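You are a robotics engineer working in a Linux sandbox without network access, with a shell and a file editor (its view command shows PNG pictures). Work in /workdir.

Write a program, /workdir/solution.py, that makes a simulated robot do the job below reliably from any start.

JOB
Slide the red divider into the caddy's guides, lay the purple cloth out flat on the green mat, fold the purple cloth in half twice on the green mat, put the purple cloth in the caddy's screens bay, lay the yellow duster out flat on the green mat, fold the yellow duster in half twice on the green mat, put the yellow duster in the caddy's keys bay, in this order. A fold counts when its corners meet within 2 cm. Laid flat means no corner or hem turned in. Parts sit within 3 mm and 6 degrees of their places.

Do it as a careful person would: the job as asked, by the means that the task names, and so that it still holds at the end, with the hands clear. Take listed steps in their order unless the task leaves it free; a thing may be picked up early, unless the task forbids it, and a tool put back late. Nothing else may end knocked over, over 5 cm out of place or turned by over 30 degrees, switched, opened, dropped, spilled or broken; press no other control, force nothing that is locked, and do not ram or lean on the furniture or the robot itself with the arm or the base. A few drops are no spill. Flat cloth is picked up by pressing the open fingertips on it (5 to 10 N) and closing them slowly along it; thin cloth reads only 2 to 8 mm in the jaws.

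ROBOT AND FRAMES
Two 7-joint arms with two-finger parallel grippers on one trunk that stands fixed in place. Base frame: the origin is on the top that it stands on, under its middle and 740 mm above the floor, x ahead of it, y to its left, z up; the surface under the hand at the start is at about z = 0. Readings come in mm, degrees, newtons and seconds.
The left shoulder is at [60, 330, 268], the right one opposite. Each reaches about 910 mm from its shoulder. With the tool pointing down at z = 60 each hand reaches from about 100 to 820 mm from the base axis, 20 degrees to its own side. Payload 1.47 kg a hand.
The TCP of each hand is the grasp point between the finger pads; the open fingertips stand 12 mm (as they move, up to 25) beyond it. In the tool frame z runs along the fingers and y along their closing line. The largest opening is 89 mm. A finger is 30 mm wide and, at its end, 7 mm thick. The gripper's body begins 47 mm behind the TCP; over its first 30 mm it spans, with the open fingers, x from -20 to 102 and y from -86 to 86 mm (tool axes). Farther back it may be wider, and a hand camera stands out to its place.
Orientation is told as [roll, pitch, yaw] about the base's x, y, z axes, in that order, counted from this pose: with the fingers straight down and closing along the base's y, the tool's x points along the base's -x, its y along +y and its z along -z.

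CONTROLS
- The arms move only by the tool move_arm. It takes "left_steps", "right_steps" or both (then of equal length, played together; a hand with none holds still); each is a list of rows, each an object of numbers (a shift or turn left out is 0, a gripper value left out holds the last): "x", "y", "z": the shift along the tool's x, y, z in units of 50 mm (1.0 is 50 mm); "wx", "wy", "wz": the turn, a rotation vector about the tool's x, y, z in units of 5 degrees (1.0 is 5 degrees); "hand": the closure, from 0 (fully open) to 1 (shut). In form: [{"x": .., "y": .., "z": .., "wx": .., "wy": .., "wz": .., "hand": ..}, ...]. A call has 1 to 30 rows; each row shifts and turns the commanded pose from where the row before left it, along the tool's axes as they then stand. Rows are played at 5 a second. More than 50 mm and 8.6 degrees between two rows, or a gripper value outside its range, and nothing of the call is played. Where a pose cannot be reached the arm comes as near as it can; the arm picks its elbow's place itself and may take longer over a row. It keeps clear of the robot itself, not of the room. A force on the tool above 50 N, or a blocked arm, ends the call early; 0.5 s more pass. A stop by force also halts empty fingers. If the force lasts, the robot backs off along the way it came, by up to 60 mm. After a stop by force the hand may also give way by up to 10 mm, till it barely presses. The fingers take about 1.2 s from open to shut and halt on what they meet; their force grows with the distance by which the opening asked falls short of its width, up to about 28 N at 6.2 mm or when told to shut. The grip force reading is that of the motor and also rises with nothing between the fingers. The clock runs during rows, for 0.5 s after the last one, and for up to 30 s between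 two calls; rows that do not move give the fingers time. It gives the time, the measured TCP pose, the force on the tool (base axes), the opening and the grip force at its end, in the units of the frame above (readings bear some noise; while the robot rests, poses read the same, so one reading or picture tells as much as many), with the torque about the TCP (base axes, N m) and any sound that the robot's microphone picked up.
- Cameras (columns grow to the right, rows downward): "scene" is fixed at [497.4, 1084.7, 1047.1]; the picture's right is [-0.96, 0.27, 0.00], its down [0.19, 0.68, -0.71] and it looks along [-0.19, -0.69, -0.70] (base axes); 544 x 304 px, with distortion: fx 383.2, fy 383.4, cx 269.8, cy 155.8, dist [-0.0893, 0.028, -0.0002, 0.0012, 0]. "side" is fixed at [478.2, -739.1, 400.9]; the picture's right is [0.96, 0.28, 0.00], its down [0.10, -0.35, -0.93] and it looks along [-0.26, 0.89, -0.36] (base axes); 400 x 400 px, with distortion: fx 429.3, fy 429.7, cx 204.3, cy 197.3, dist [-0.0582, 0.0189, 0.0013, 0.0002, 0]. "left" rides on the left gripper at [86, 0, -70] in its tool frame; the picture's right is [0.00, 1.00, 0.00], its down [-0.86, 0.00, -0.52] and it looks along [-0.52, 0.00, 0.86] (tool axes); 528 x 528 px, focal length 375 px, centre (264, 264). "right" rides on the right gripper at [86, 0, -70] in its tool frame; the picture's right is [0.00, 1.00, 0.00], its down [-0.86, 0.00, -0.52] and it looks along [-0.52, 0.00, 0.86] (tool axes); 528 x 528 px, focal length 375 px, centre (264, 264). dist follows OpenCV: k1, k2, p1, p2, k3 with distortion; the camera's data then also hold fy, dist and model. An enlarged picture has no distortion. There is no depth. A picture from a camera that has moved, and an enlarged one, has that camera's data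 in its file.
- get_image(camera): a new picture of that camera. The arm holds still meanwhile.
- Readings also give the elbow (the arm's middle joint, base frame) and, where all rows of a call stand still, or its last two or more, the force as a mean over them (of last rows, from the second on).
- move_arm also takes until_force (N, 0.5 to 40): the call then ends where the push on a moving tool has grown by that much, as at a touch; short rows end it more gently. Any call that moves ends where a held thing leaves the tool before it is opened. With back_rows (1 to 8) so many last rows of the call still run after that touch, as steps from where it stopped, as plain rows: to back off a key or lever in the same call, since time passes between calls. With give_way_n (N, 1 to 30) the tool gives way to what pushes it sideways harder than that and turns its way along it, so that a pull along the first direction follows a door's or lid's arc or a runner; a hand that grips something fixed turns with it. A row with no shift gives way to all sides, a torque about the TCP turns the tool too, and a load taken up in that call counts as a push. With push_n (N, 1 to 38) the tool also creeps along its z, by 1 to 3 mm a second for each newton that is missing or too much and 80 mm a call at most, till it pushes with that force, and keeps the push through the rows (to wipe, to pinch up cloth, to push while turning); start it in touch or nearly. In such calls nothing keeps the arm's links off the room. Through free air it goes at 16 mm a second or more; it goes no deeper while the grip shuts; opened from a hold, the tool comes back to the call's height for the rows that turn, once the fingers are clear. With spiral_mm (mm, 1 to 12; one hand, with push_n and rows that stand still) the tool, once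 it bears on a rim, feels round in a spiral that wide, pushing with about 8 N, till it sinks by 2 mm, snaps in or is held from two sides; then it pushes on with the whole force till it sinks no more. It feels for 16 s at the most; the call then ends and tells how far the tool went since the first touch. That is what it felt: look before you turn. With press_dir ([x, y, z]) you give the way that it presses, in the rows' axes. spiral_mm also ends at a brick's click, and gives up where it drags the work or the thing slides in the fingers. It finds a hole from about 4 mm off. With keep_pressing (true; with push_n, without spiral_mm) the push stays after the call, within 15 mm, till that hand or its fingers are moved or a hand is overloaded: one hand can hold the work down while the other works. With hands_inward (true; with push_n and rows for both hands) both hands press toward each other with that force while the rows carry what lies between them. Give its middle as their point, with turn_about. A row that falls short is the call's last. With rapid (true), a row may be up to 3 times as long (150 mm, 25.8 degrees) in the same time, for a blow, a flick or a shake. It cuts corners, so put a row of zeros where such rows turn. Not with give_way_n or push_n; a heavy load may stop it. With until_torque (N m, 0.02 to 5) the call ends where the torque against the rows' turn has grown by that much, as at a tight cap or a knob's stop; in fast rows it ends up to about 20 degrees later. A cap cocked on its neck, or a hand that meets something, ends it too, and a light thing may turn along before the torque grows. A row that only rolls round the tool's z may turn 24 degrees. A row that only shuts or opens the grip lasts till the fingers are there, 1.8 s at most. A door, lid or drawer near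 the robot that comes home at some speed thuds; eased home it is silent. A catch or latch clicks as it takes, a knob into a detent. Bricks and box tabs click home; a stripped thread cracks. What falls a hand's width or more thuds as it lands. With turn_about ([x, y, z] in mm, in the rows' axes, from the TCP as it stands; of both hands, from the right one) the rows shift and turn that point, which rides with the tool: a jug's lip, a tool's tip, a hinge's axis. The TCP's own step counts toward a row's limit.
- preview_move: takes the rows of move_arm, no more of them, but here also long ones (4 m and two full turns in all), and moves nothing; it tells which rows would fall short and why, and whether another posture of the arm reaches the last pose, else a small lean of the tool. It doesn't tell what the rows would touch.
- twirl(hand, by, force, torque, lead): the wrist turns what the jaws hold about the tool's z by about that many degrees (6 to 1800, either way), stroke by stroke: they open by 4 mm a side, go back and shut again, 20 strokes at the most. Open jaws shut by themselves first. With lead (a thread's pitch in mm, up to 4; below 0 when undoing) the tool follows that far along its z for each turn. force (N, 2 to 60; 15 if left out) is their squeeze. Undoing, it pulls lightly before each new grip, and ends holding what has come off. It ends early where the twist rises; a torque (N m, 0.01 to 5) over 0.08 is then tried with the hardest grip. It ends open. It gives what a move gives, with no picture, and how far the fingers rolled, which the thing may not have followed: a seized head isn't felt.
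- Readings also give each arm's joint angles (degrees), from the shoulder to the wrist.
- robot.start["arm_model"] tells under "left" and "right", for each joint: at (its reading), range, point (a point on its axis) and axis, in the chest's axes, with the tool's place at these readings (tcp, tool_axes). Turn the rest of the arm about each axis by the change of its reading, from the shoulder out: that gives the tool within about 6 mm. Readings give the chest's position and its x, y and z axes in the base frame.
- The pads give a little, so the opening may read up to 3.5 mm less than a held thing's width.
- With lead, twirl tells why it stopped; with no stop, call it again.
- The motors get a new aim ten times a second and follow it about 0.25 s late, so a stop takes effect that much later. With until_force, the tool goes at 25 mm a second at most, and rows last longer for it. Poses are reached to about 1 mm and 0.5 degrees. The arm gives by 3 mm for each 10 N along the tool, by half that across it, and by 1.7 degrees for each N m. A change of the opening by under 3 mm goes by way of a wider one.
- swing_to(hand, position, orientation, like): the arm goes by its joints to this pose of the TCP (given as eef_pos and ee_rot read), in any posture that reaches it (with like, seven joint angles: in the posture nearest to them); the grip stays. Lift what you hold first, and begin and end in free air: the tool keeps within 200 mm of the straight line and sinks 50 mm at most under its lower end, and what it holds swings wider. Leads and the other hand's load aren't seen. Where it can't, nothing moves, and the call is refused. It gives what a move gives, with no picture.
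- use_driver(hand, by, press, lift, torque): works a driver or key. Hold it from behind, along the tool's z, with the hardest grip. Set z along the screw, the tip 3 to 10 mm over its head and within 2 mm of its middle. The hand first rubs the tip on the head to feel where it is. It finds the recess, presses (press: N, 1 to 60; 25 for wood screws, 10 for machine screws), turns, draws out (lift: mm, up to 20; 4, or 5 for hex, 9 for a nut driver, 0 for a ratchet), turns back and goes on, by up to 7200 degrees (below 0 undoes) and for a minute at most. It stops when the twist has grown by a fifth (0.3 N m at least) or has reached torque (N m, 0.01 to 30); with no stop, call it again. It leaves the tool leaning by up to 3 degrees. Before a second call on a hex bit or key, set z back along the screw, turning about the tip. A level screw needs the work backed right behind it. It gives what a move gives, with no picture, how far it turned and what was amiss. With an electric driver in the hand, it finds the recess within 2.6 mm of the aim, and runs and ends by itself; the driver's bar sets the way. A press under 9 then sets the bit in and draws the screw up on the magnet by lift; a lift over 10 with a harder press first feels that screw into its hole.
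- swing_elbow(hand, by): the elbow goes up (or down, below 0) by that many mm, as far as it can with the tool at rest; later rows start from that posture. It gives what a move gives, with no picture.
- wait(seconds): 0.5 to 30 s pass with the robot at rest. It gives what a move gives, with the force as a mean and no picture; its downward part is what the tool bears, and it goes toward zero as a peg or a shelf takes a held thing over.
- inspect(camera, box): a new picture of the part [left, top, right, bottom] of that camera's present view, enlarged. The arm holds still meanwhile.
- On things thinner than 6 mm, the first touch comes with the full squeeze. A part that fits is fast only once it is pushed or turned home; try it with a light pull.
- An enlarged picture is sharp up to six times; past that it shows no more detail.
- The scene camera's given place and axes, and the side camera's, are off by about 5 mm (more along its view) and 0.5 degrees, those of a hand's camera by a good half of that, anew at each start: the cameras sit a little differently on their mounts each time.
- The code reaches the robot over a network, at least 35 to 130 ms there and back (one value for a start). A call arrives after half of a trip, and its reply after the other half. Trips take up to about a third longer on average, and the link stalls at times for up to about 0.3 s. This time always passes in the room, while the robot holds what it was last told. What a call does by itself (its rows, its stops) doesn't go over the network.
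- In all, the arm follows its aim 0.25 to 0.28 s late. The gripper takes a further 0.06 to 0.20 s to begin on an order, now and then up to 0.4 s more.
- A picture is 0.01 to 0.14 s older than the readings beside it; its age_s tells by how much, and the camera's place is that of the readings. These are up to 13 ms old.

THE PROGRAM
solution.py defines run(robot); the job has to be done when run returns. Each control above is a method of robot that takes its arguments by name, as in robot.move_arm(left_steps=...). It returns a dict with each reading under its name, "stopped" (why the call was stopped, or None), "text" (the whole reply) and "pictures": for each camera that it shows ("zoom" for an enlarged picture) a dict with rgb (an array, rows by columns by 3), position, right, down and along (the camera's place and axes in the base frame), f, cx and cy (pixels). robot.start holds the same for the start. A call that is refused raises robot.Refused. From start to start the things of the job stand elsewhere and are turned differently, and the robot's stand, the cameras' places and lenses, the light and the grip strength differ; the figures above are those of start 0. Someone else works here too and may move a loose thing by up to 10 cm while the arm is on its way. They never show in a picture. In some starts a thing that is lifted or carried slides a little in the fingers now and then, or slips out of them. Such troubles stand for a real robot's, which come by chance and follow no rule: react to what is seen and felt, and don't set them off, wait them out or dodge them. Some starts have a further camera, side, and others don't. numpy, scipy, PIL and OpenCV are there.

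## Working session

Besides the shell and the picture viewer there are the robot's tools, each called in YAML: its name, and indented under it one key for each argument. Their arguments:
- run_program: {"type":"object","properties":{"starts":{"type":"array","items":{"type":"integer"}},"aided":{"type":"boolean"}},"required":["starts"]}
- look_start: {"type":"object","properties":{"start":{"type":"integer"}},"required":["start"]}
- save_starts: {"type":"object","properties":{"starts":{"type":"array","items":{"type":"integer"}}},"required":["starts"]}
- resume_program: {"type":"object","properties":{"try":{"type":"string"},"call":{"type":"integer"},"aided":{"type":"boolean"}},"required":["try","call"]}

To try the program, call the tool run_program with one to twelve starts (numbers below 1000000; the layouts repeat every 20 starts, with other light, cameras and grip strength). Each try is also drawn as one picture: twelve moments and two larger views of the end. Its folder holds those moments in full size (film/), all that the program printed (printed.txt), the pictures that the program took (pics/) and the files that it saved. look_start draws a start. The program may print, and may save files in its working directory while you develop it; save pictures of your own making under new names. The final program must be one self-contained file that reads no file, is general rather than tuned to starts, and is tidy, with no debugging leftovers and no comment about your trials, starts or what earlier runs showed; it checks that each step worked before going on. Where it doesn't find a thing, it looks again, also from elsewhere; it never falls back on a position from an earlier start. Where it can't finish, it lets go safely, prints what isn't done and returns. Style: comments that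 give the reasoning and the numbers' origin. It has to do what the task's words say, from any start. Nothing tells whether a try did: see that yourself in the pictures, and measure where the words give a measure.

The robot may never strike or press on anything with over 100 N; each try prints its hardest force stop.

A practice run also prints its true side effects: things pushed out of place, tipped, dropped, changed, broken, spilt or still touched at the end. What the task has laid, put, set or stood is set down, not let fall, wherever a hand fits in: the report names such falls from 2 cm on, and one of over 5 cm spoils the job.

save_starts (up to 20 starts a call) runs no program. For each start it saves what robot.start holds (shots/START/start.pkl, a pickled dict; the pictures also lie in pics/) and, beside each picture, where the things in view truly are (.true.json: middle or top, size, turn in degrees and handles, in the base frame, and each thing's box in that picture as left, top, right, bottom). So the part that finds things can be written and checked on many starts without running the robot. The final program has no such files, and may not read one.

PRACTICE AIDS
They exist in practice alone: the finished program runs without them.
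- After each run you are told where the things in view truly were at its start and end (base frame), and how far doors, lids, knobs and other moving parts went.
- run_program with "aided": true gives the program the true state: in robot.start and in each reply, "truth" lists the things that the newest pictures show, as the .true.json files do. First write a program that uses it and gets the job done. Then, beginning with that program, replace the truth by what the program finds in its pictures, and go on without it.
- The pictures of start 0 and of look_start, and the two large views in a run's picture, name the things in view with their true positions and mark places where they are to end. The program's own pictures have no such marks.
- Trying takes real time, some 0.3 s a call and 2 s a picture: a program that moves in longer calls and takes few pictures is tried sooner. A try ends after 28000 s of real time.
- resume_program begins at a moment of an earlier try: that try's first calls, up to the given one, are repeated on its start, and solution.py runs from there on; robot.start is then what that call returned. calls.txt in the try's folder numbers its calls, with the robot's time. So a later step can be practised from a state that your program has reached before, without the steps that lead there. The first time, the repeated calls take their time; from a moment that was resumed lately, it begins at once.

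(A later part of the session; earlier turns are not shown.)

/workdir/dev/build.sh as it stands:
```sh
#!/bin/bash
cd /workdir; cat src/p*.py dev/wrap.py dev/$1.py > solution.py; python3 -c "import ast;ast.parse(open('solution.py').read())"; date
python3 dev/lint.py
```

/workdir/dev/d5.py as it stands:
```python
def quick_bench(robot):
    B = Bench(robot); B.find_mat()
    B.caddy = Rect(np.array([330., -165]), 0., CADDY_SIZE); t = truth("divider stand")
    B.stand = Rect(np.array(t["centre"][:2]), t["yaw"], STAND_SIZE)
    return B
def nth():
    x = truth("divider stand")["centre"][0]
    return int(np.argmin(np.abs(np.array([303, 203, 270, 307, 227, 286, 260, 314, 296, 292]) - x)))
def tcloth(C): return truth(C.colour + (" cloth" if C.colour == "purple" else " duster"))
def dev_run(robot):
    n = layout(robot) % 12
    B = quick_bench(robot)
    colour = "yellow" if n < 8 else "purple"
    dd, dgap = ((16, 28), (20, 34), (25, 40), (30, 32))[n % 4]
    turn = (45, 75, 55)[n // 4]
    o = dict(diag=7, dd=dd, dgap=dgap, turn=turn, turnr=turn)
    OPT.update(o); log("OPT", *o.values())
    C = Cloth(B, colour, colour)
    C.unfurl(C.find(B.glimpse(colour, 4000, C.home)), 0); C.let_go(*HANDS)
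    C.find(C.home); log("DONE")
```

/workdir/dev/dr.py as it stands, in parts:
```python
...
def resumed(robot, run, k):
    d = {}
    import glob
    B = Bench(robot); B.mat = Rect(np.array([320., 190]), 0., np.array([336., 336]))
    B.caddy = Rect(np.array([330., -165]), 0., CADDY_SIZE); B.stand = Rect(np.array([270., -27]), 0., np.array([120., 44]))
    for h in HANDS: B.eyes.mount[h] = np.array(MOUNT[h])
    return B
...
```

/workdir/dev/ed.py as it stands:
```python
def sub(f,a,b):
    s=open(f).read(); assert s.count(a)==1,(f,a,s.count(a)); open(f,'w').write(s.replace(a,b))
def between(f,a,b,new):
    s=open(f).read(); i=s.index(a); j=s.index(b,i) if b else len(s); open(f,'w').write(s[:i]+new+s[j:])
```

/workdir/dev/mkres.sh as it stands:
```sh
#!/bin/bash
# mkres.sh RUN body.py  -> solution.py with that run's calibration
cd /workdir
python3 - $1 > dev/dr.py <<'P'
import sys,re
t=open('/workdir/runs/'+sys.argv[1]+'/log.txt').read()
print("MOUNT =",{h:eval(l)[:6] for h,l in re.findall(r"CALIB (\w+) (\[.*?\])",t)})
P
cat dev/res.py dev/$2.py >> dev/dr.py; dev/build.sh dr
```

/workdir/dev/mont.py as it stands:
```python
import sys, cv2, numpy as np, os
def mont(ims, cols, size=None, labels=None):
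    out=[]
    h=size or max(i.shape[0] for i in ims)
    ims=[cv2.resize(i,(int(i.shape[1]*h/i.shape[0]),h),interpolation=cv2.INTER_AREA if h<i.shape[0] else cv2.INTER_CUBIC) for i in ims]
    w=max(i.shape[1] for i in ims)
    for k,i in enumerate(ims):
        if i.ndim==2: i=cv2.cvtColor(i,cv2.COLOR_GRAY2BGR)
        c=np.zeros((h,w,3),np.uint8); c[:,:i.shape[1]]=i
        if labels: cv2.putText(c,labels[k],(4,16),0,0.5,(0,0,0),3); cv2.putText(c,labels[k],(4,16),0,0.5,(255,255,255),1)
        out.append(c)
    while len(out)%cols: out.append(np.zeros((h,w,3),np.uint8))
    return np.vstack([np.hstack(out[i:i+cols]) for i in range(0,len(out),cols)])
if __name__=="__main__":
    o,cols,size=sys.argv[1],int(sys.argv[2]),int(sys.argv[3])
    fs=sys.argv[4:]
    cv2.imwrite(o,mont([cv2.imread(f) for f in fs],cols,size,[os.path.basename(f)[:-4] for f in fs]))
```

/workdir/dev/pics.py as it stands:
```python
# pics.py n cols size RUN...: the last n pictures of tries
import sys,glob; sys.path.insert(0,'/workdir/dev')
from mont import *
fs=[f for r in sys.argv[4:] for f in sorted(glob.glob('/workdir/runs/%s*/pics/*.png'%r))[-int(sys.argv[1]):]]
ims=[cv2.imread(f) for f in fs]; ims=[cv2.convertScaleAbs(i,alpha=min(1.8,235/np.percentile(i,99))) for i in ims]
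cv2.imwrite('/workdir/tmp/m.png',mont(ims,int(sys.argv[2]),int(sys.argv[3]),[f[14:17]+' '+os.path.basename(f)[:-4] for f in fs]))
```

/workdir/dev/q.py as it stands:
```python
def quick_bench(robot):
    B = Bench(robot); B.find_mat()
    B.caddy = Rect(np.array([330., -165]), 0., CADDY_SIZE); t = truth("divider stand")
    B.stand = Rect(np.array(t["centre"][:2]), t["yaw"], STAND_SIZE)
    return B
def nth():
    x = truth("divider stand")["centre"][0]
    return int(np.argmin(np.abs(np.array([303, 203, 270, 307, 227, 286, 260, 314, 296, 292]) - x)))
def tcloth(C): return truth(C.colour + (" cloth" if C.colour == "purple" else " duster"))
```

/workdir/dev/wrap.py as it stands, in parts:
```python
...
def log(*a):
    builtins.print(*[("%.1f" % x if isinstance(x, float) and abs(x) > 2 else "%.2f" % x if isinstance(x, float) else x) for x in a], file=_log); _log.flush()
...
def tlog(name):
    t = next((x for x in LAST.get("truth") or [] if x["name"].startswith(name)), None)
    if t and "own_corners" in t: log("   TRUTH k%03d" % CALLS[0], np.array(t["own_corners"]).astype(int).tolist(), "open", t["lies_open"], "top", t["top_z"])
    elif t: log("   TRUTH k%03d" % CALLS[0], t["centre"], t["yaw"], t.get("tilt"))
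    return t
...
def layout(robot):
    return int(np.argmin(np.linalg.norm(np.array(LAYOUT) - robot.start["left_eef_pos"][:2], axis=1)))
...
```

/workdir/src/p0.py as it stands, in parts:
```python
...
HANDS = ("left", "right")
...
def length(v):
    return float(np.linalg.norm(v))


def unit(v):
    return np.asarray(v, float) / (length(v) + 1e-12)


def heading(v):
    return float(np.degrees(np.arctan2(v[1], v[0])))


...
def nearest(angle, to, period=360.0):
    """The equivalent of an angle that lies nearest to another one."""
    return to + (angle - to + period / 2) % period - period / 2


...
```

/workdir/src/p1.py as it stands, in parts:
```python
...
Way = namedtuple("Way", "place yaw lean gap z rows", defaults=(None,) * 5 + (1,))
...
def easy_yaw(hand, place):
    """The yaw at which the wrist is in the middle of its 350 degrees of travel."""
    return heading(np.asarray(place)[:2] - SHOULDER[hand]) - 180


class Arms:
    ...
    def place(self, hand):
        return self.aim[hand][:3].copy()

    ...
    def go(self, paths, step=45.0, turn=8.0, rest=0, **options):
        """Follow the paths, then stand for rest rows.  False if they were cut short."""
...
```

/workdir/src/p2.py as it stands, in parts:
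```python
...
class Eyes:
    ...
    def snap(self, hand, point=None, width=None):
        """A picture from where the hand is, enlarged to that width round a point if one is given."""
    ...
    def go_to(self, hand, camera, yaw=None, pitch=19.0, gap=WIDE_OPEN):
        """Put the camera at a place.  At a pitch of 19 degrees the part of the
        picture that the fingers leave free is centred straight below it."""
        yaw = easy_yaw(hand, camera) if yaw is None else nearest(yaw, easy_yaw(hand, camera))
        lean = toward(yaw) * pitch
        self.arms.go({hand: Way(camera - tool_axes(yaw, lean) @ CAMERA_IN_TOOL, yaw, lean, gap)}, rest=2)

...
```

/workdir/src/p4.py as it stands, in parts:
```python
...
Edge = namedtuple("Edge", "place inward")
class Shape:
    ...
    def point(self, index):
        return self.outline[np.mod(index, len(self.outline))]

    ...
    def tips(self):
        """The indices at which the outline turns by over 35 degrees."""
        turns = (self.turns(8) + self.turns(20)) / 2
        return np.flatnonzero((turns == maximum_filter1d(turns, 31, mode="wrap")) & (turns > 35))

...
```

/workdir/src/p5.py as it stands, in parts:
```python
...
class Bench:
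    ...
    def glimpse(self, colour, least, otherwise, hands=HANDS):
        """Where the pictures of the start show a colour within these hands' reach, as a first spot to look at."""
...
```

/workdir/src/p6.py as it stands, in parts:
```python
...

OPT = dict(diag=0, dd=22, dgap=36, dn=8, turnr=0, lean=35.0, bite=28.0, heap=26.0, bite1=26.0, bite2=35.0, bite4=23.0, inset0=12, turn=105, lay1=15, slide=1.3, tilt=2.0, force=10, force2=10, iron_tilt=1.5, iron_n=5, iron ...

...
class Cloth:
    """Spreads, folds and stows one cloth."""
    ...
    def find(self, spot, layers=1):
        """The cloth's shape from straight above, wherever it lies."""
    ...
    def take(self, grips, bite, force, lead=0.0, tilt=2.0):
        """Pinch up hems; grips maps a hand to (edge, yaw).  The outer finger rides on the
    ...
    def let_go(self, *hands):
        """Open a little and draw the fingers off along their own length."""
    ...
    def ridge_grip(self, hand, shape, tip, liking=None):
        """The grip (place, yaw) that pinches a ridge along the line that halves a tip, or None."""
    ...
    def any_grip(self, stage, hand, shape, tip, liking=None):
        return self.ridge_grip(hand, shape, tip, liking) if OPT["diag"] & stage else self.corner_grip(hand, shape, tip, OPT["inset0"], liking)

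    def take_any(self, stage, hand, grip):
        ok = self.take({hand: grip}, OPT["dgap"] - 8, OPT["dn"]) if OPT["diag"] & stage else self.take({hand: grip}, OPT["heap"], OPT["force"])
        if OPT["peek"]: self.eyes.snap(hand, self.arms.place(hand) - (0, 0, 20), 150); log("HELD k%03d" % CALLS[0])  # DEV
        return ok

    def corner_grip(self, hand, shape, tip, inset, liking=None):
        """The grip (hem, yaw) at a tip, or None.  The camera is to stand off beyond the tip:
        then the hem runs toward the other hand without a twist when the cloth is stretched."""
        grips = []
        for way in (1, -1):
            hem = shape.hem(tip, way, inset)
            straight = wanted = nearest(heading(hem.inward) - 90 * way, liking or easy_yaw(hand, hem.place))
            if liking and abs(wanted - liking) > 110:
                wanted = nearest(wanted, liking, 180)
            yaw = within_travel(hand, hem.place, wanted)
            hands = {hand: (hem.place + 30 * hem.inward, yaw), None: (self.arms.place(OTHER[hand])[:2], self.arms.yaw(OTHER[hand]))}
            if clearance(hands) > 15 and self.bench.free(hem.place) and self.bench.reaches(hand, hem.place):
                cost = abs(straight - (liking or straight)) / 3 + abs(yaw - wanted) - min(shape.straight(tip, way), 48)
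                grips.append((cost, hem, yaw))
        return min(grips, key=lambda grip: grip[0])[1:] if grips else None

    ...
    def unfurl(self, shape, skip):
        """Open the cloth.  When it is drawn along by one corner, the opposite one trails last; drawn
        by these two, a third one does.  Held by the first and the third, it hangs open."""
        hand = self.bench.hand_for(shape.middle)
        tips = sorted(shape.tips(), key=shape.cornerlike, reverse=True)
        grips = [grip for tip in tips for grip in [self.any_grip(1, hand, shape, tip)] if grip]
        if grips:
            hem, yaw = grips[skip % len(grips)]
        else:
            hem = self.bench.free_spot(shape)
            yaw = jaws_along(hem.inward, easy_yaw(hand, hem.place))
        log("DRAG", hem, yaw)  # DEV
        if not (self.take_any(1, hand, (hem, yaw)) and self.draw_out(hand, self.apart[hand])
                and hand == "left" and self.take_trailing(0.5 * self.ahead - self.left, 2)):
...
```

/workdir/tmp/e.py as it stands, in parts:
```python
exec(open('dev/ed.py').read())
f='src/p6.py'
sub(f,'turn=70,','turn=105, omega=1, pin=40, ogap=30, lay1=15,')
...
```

View /workdir/tmp/m.png

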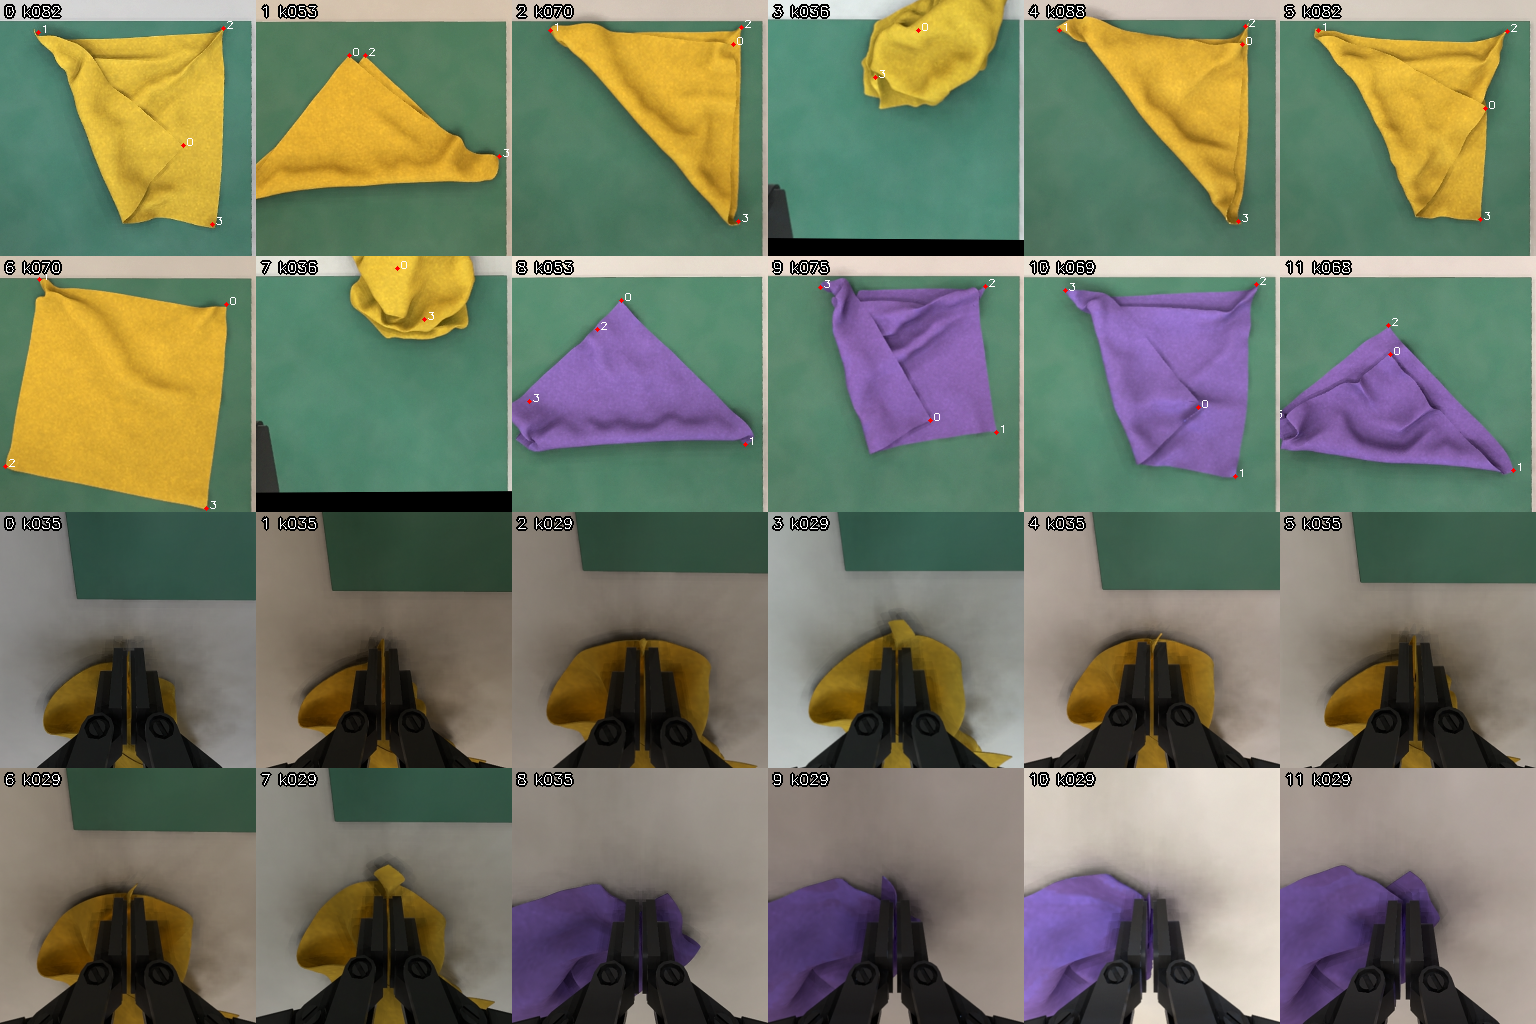

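```bash
cd /workdir && cat dev/rl.py dev/t.sh
```

```text
def peek(B, h, C, w=110):
    B.eyes.snap(h, B.arms.place(h) - (0, 0, 22), w); tlog(C.colour)
def try_release(robot, force, gap, drift, colour="yellow"):
    B = resumed(robot, 0, 0); A = B.arms; C = Cloth(B, colour, colour)
    peek(B, "left", C); peek(B, "right", C)
    outs = {h: toward(nearest(A.yaw(h) + 90, 45 * (h == "left"), 180)) for h in HANDS}
    A.go({h: Way(z=30) for h in HANDS})
    A.go({h: [Way(rows=5)] + [Way(A.place(h)[:2] + outs[h] * g * drift, gap=g) for g in np.linspace(6, gap, 6)] for h in HANDS}, push_n=force, rest=2)
    peek(B, "left", C); peek(B, "right", C)
    A.go({h: Way(z=100) for h in HANDS}, step=15)
    C.find(C.home)
def try_z(robot, height, inward, gap, tilt, force, colour="yellow"):
    B = resumed(robot, 0, 0); A = B.arms; C = Cloth(B, colour, colour)
    outs = {h: toward(nearest(A.yaw(h) + 90, 45 * (h == "left"), 180)) for h in HANDS}
    spot = {h: A.place(h)[:2] for h in HANDS}
    A.go({h: [Way(z=31), Way(gap=gap), fingertips(spot[h] - outs[h] * gap / 2, MAT_TOP + height, A.yaw(h), outs[h] * tilt, rows=3),
              fingertips(spot[h] - outs[h] * (gap / 2 + inward), MAT_TOP + height - 2, A.yaw(h), outs[h] * tilt, rows=4)] for h in HANDS})
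    peek(B, "left", C, 80); peek(B, "right", C, 80)
    A.go({h: [Way(rows=6)] + [Way(A.place(h)[:2] + outs[h] * (g - gap) / 2, gap=g, lean=outs[h] * tilt * (gap / g) ** 2) for g in np.arange(gap + 4, 50, 4)] for h in HANDS}, push_n=force, rest=2)
    peek(B, "left", C, 80); peek(B, "right", C, 80)
    A.go({h: Way(z=100) for h in HANDS}, step=15)
    C.find(C.home)
def try_drag(robot, force, gap, drag, colour="yellow"):
    B = resumed(robot, 0, 0); A = B.arms; C = Cloth(B, colour, colour); h = "left"
    out = toward(nearest(A.yaw(h) + 90, 45, 180))
    A.go({h: Way(z=30, lean=-1.5 * out)})
    A.go({h: [Way(rows=5)] + [Way(A.place(h)[:2] + out * g / 2, gap=g) for g in np.linspace(6, gap, 6)]}, push_n=force)
    for i in range(3):
        A.go({h: Way(A.place(h)[:2] - out * drag / 3)}, step=3, push_n=force, rest=1)
        peek(B, h, C)
    A.go({h: Way(z=100)}, step=15); C.let_go("right")
    C.find(C.home)
#!/bin/bash
# t.sh RUN lib 'call'
cd /workdir; (cat dev/$2.py; echo "def dev_run(robot): $3") > dev/d4.py; dev/mkres.sh $1 d4 | head -1
```

```bash
cd /workdir && cat >> dev/rl.py <<'E'
def try_pull(robot, drag, colour="yellow"):
    B = resumed(robot, 0, 0); A = B.arms; C = Cloth(B, colour, colour)
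    C.let_go("left"); B.eyes.go_to("left", np.array([440, 330, 300.]), -90)
    for i in range(4):
        if i: A.go({"right": Way(A.place("right")[:2] - C.left * drag / 3)}, step=5, rest=1)
        B.eyes.snap("left", np.array([450, 265, 0.]), 130); tlog(colour)
    C.let_go("right")
    C.find(C.home)
E
dev/t.sh 051_start8 rl 'try_pull(robot, 42)' 2>/dev/null
```

```text
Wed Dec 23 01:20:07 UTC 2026
```

resume_program:
  try: "051_start8"
  call: 172
  aided: true

```text
start 8: the program ran to its end; ended at 400 s after 15 calls; force stops 0; side effects: none; picture: runs/057_start8/film.png
truly, at the start (base frame, mm): red divider middle [296.0, -26.0, 34.0], turned -5.0 degrees; purple cloth middle [249.0, 497.0, 20.0], its own corners [[263.0, 506.0, 1.0], [242.0, 410.0, 1.0], [243.0, 420.0, 2.0], [193.0, 580.0, 1.0]], 21% lying open; green mat top [320.0, 190.0, 2.0], turned 90.0 degrees; caddy's screens bay top [240.0, -165.0, 4.0], turned -90.0 degrees; yellow duster middle [456.0, 494.0, 20.0], its own corners [[497.0, 484.0, 1.0], [463.0, 382.0, 1.0], [393.0, 466.0, 38.0], [493.0, 584.0, 1.0]], 28% lying open; caddy's keys bay top [420.0, -165.0, 4.0], turned -90.0 degrees; divider stand middle [296.0, -26.0, 11.0], turned -5.0 degrees; cleaning caddy middle [330.0, -165.0, 23.0], turned -90.0 degrees
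truly, at the end (base frame, mm): red divider middle [330.0, -165.0, 33.0], turned 90.0 degrees; purple cloth middle [246.0, -159.0, 8.0], its own corners [[204.0, -86.0, 5.0], [184.0, -108.0, 8.0], [183.0, -104.0, 13.0], [178.0, -104.0, 5.0]], 26% lying open; green mat top [320.0, 190.0, 2.0], turned 90.0 degrees; caddy's screens bay top [240.0, -165.0, 4.0], turned -90.0 degrees; yellow duster middle [363.0, 148.0, 4.0], its own corners [[471.0, 3.0, 11.0], [497.0, 248.0, 3.0], [252.0, 293.0, 3.0], [231.0, 64.0, 3.0]], 96% lying open; caddy's keys bay top [420.0, -165.0, 4.0], turned -90.0 degrees; cleaning caddy middle [330.0, -165.0, 23.0], turned -90.0 degrees; divider stand middle [296.0, -26.0, 11.0], turned -4.0 degrees; lead plug middle [260.0, -408.0, 7.0], turned 0.0 degrees; lead plug middle [296.0, -428.0, 7.0], turned 0.0 degrees; lead plug middle [188.0, -398.0, 7.0], turned 0.0 degrees; lead plug middle [224.0, -448.0, 7.0], turned 0.0 degrees
```

```bash
cd /workdir && grep TRUTH runs/057_start8/log.txt; python3 dev/pics.py 6 3 380 057
```

```text
   TRUTH k005 [[461, 46, 22], [474, 285, 3], [225, 310, 3], [223, 75, 3]] open 0.97 top 22.0
   TRUTH k007 [[461, 31, 22], [481, 279, 3], [233, 305, 4], [226, 73, 3]] open 0.96 top 22.0
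   TRUTH k009 [[461, 17, 22], [489, 263, 3], [243, 300, 3], [228, 69, 3]] open 0.96 top 22.0
   TRUTH k011 [[461, 3, 22], [497, 248, 3], [252, 293, 3], [231, 64, 3]] open 0.95 top 22.0
   TRUTH k015 [[471, 3, 11], [497, 248, 3], [252, 293, 3], [231, 64, 3]] open 0.96 top 19.0
```

View /workdir/tmp/m.png

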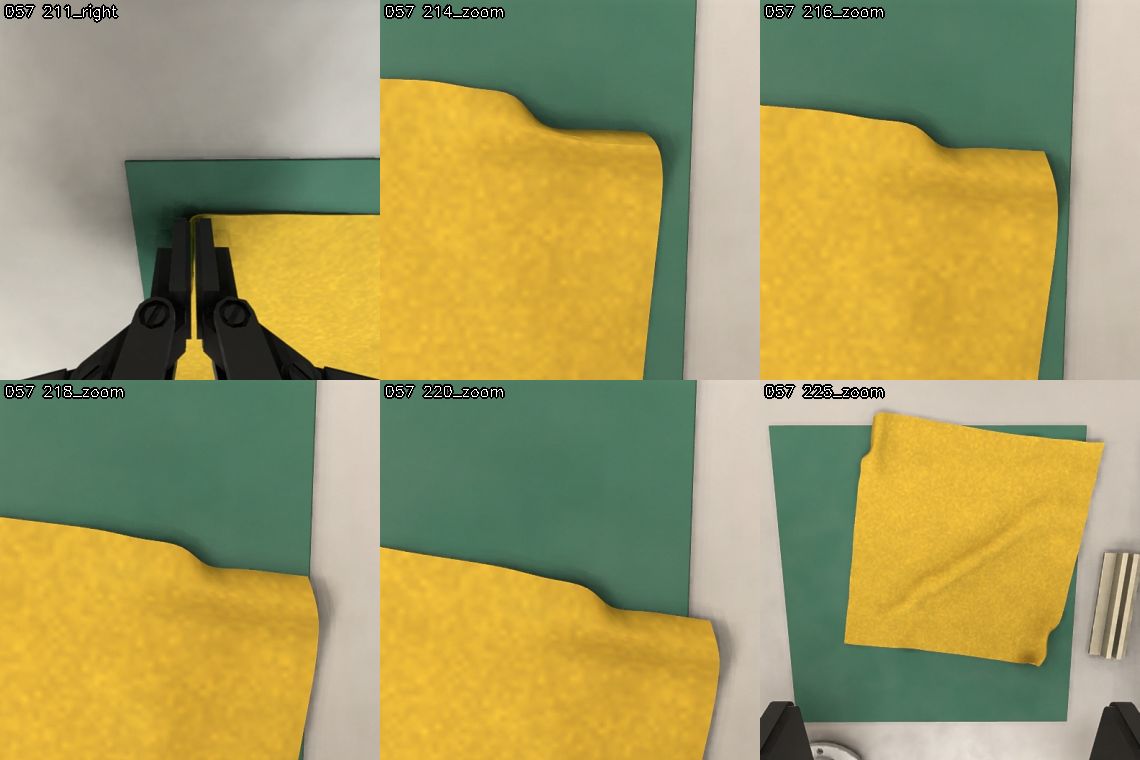

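```bash
cd /workdir && python3 - <<'E'
exec(open('dev/ed.py').read())
f='src/p6.py'
sub(f,'OPT = dict(diag=0, dd=22, dgap=36,','OPT = dict(ways=(1, -1), tipat=None, tipfirst=0, insetA=12, diag=2, dd=25, dgap=42,')
sub(f,'''        return self.ridge_grip(hand, shape, tip, liking) if OPT["diag"] & stage else self.corner_grip(hand, shape, tip, OPT["inset0"], liking)
''','''        if stage == 1 and OPT["tipfirst"]:
            inward = unit(sum(unit(shape.point(tip + way * 30) - shape.point(tip + way * 4)) for way in (1, -1)))
            return Edge(shape.point(tip), inward), nearest(heading(inward) - 90 * OPT["ways"][0], easy_yaw(hand, shape.point(tip)))
        return self.ridge_grip(hand, shape, tip, liking) if OPT["diag"] & stage else self.corner_grip(hand, shape, tip, OPT["insetA" if stage == 1 else "inset0"], liking)
''')
sub(f,'else self.take({hand: grip}, OPT["heap"], OPT["force"])','else self.take({hand: grip}, OPT["heap" if stage == 1 else "bite1"], OPT["force"])')
sub(f,'''        for way in (1, -1):
            hem = shape.hem(tip, way, inset)''','''        for way in (1, -1) if liking else OPT["ways"]:
            hem = shape.hem(tip, way, inset)''')
sub(f,'''        grips = [grip for tip in tips for grip in [self.any_grip''','''        if OPT["tipat"]: tips.sort(key=lambda tip: length(shape.point(tip) - OPT["tipat"]))  # DEV
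        grips = [grip for tip in tips for grip in [self.any_grip''')
E
cat > dev/b8.py <<'E'
def dev_run(robot):
    n = layout(robot) % 12
    B = quick_bench(robot)
    colour = "yellow"
    c2, c1 = (390, 464), (463, 382)
    tipat, way, inset, heap, tf = ((c2, 1, 12, 28, 0), (c2, -1, 12, 28, 0), (c2, 1, 16, 22, 0), (c2, -1, 16, 22, 0), (c1, -1, 12, 26, 0), (c1, -1, 40, 26, 0),
        (c1, 1, 35, 26, 0), (c1, 1, 50, 26, 0), (c1, 1, 12, 16, 0), (c1, 1, 12, 38, 0), (c1, 1, 12, 27, 1), (c2, 1, 12, 32, 1))[n]
    o = dict(tipat=tipat, ways=(way,), insetA=inset, heap=heap, tipfirst=tf, turn=60 if tf else 105)
    OPT.update(o); log("OPT", *o.values())
    C = Cloth(B, colour, colour)
    C.unfurl(C.find(B.glimpse(colour, 4000, C.home)), 0); C.let_go(*HANDS)
    C.find(C.home); log("DONE")
E
cat dev/q.py dev/b8.py > dev/d5.py; dev/build.sh d5; grep -h -A1 DRAG runs/051_start{8,9}/log.txt | cut -c1-150
```

```text
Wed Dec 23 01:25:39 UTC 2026
attr? from_matrix 466
attr? from_matrix 185
unused ['nth', 'tcloth']
opt {'inset0', 'bite1', 'taut', 'tilt', 'flip', 'insetA', 'smfirst', 'arc', 'heap'}
DRAG Edge(place=array([201.1, 588.9]), inward=array([ 0.7, -0.8])) 41.2
  mv#54 22 t=95.7 T=77 l [205.4 579.2  41.7  41.5  -1.4   1.4] e[-1.  -3.6 -1.3] F[ 0.3 -0.5 -0.4] o33.6   
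--
DRAG Edge(place=array([472.1, 391.6]), inward=array([-0.7,  0.8])) -319.4
  mv#134 23 t=281.3 T=560 l [ 465.8  400.7   44.6 -319.2    1.4   -1.4] e[-1.   2.9  1.6] F[ 0.  0. -1.] o33.6   
--
DRAG Edge(place=array([203.3, 587.1]), inward=array([ 0.7, -0.8])) 41.2
  mv#55 30 t=98.4 T=81 l [204.1 583.4 105.4  41.2  -1.    1.6] e[-2.9  0.5 62.4] F[ 0.6  0.7 -0.2] o29.7   SHORT t: 98.4 | left_eef_pos: [204.1, 583.4
--
DRAG Edge(place=array([473.7, 390.7]), inward=array([-0.6,  0.8])) -319.6
  mv#181 23 t=398.9 T=903 l [ 468.1  395.1   43.3 -319.6    1.2   -1.4] e[-0.3 -1.8  0.3] F[-0.4 -0.1  0.1] o33.9   
```

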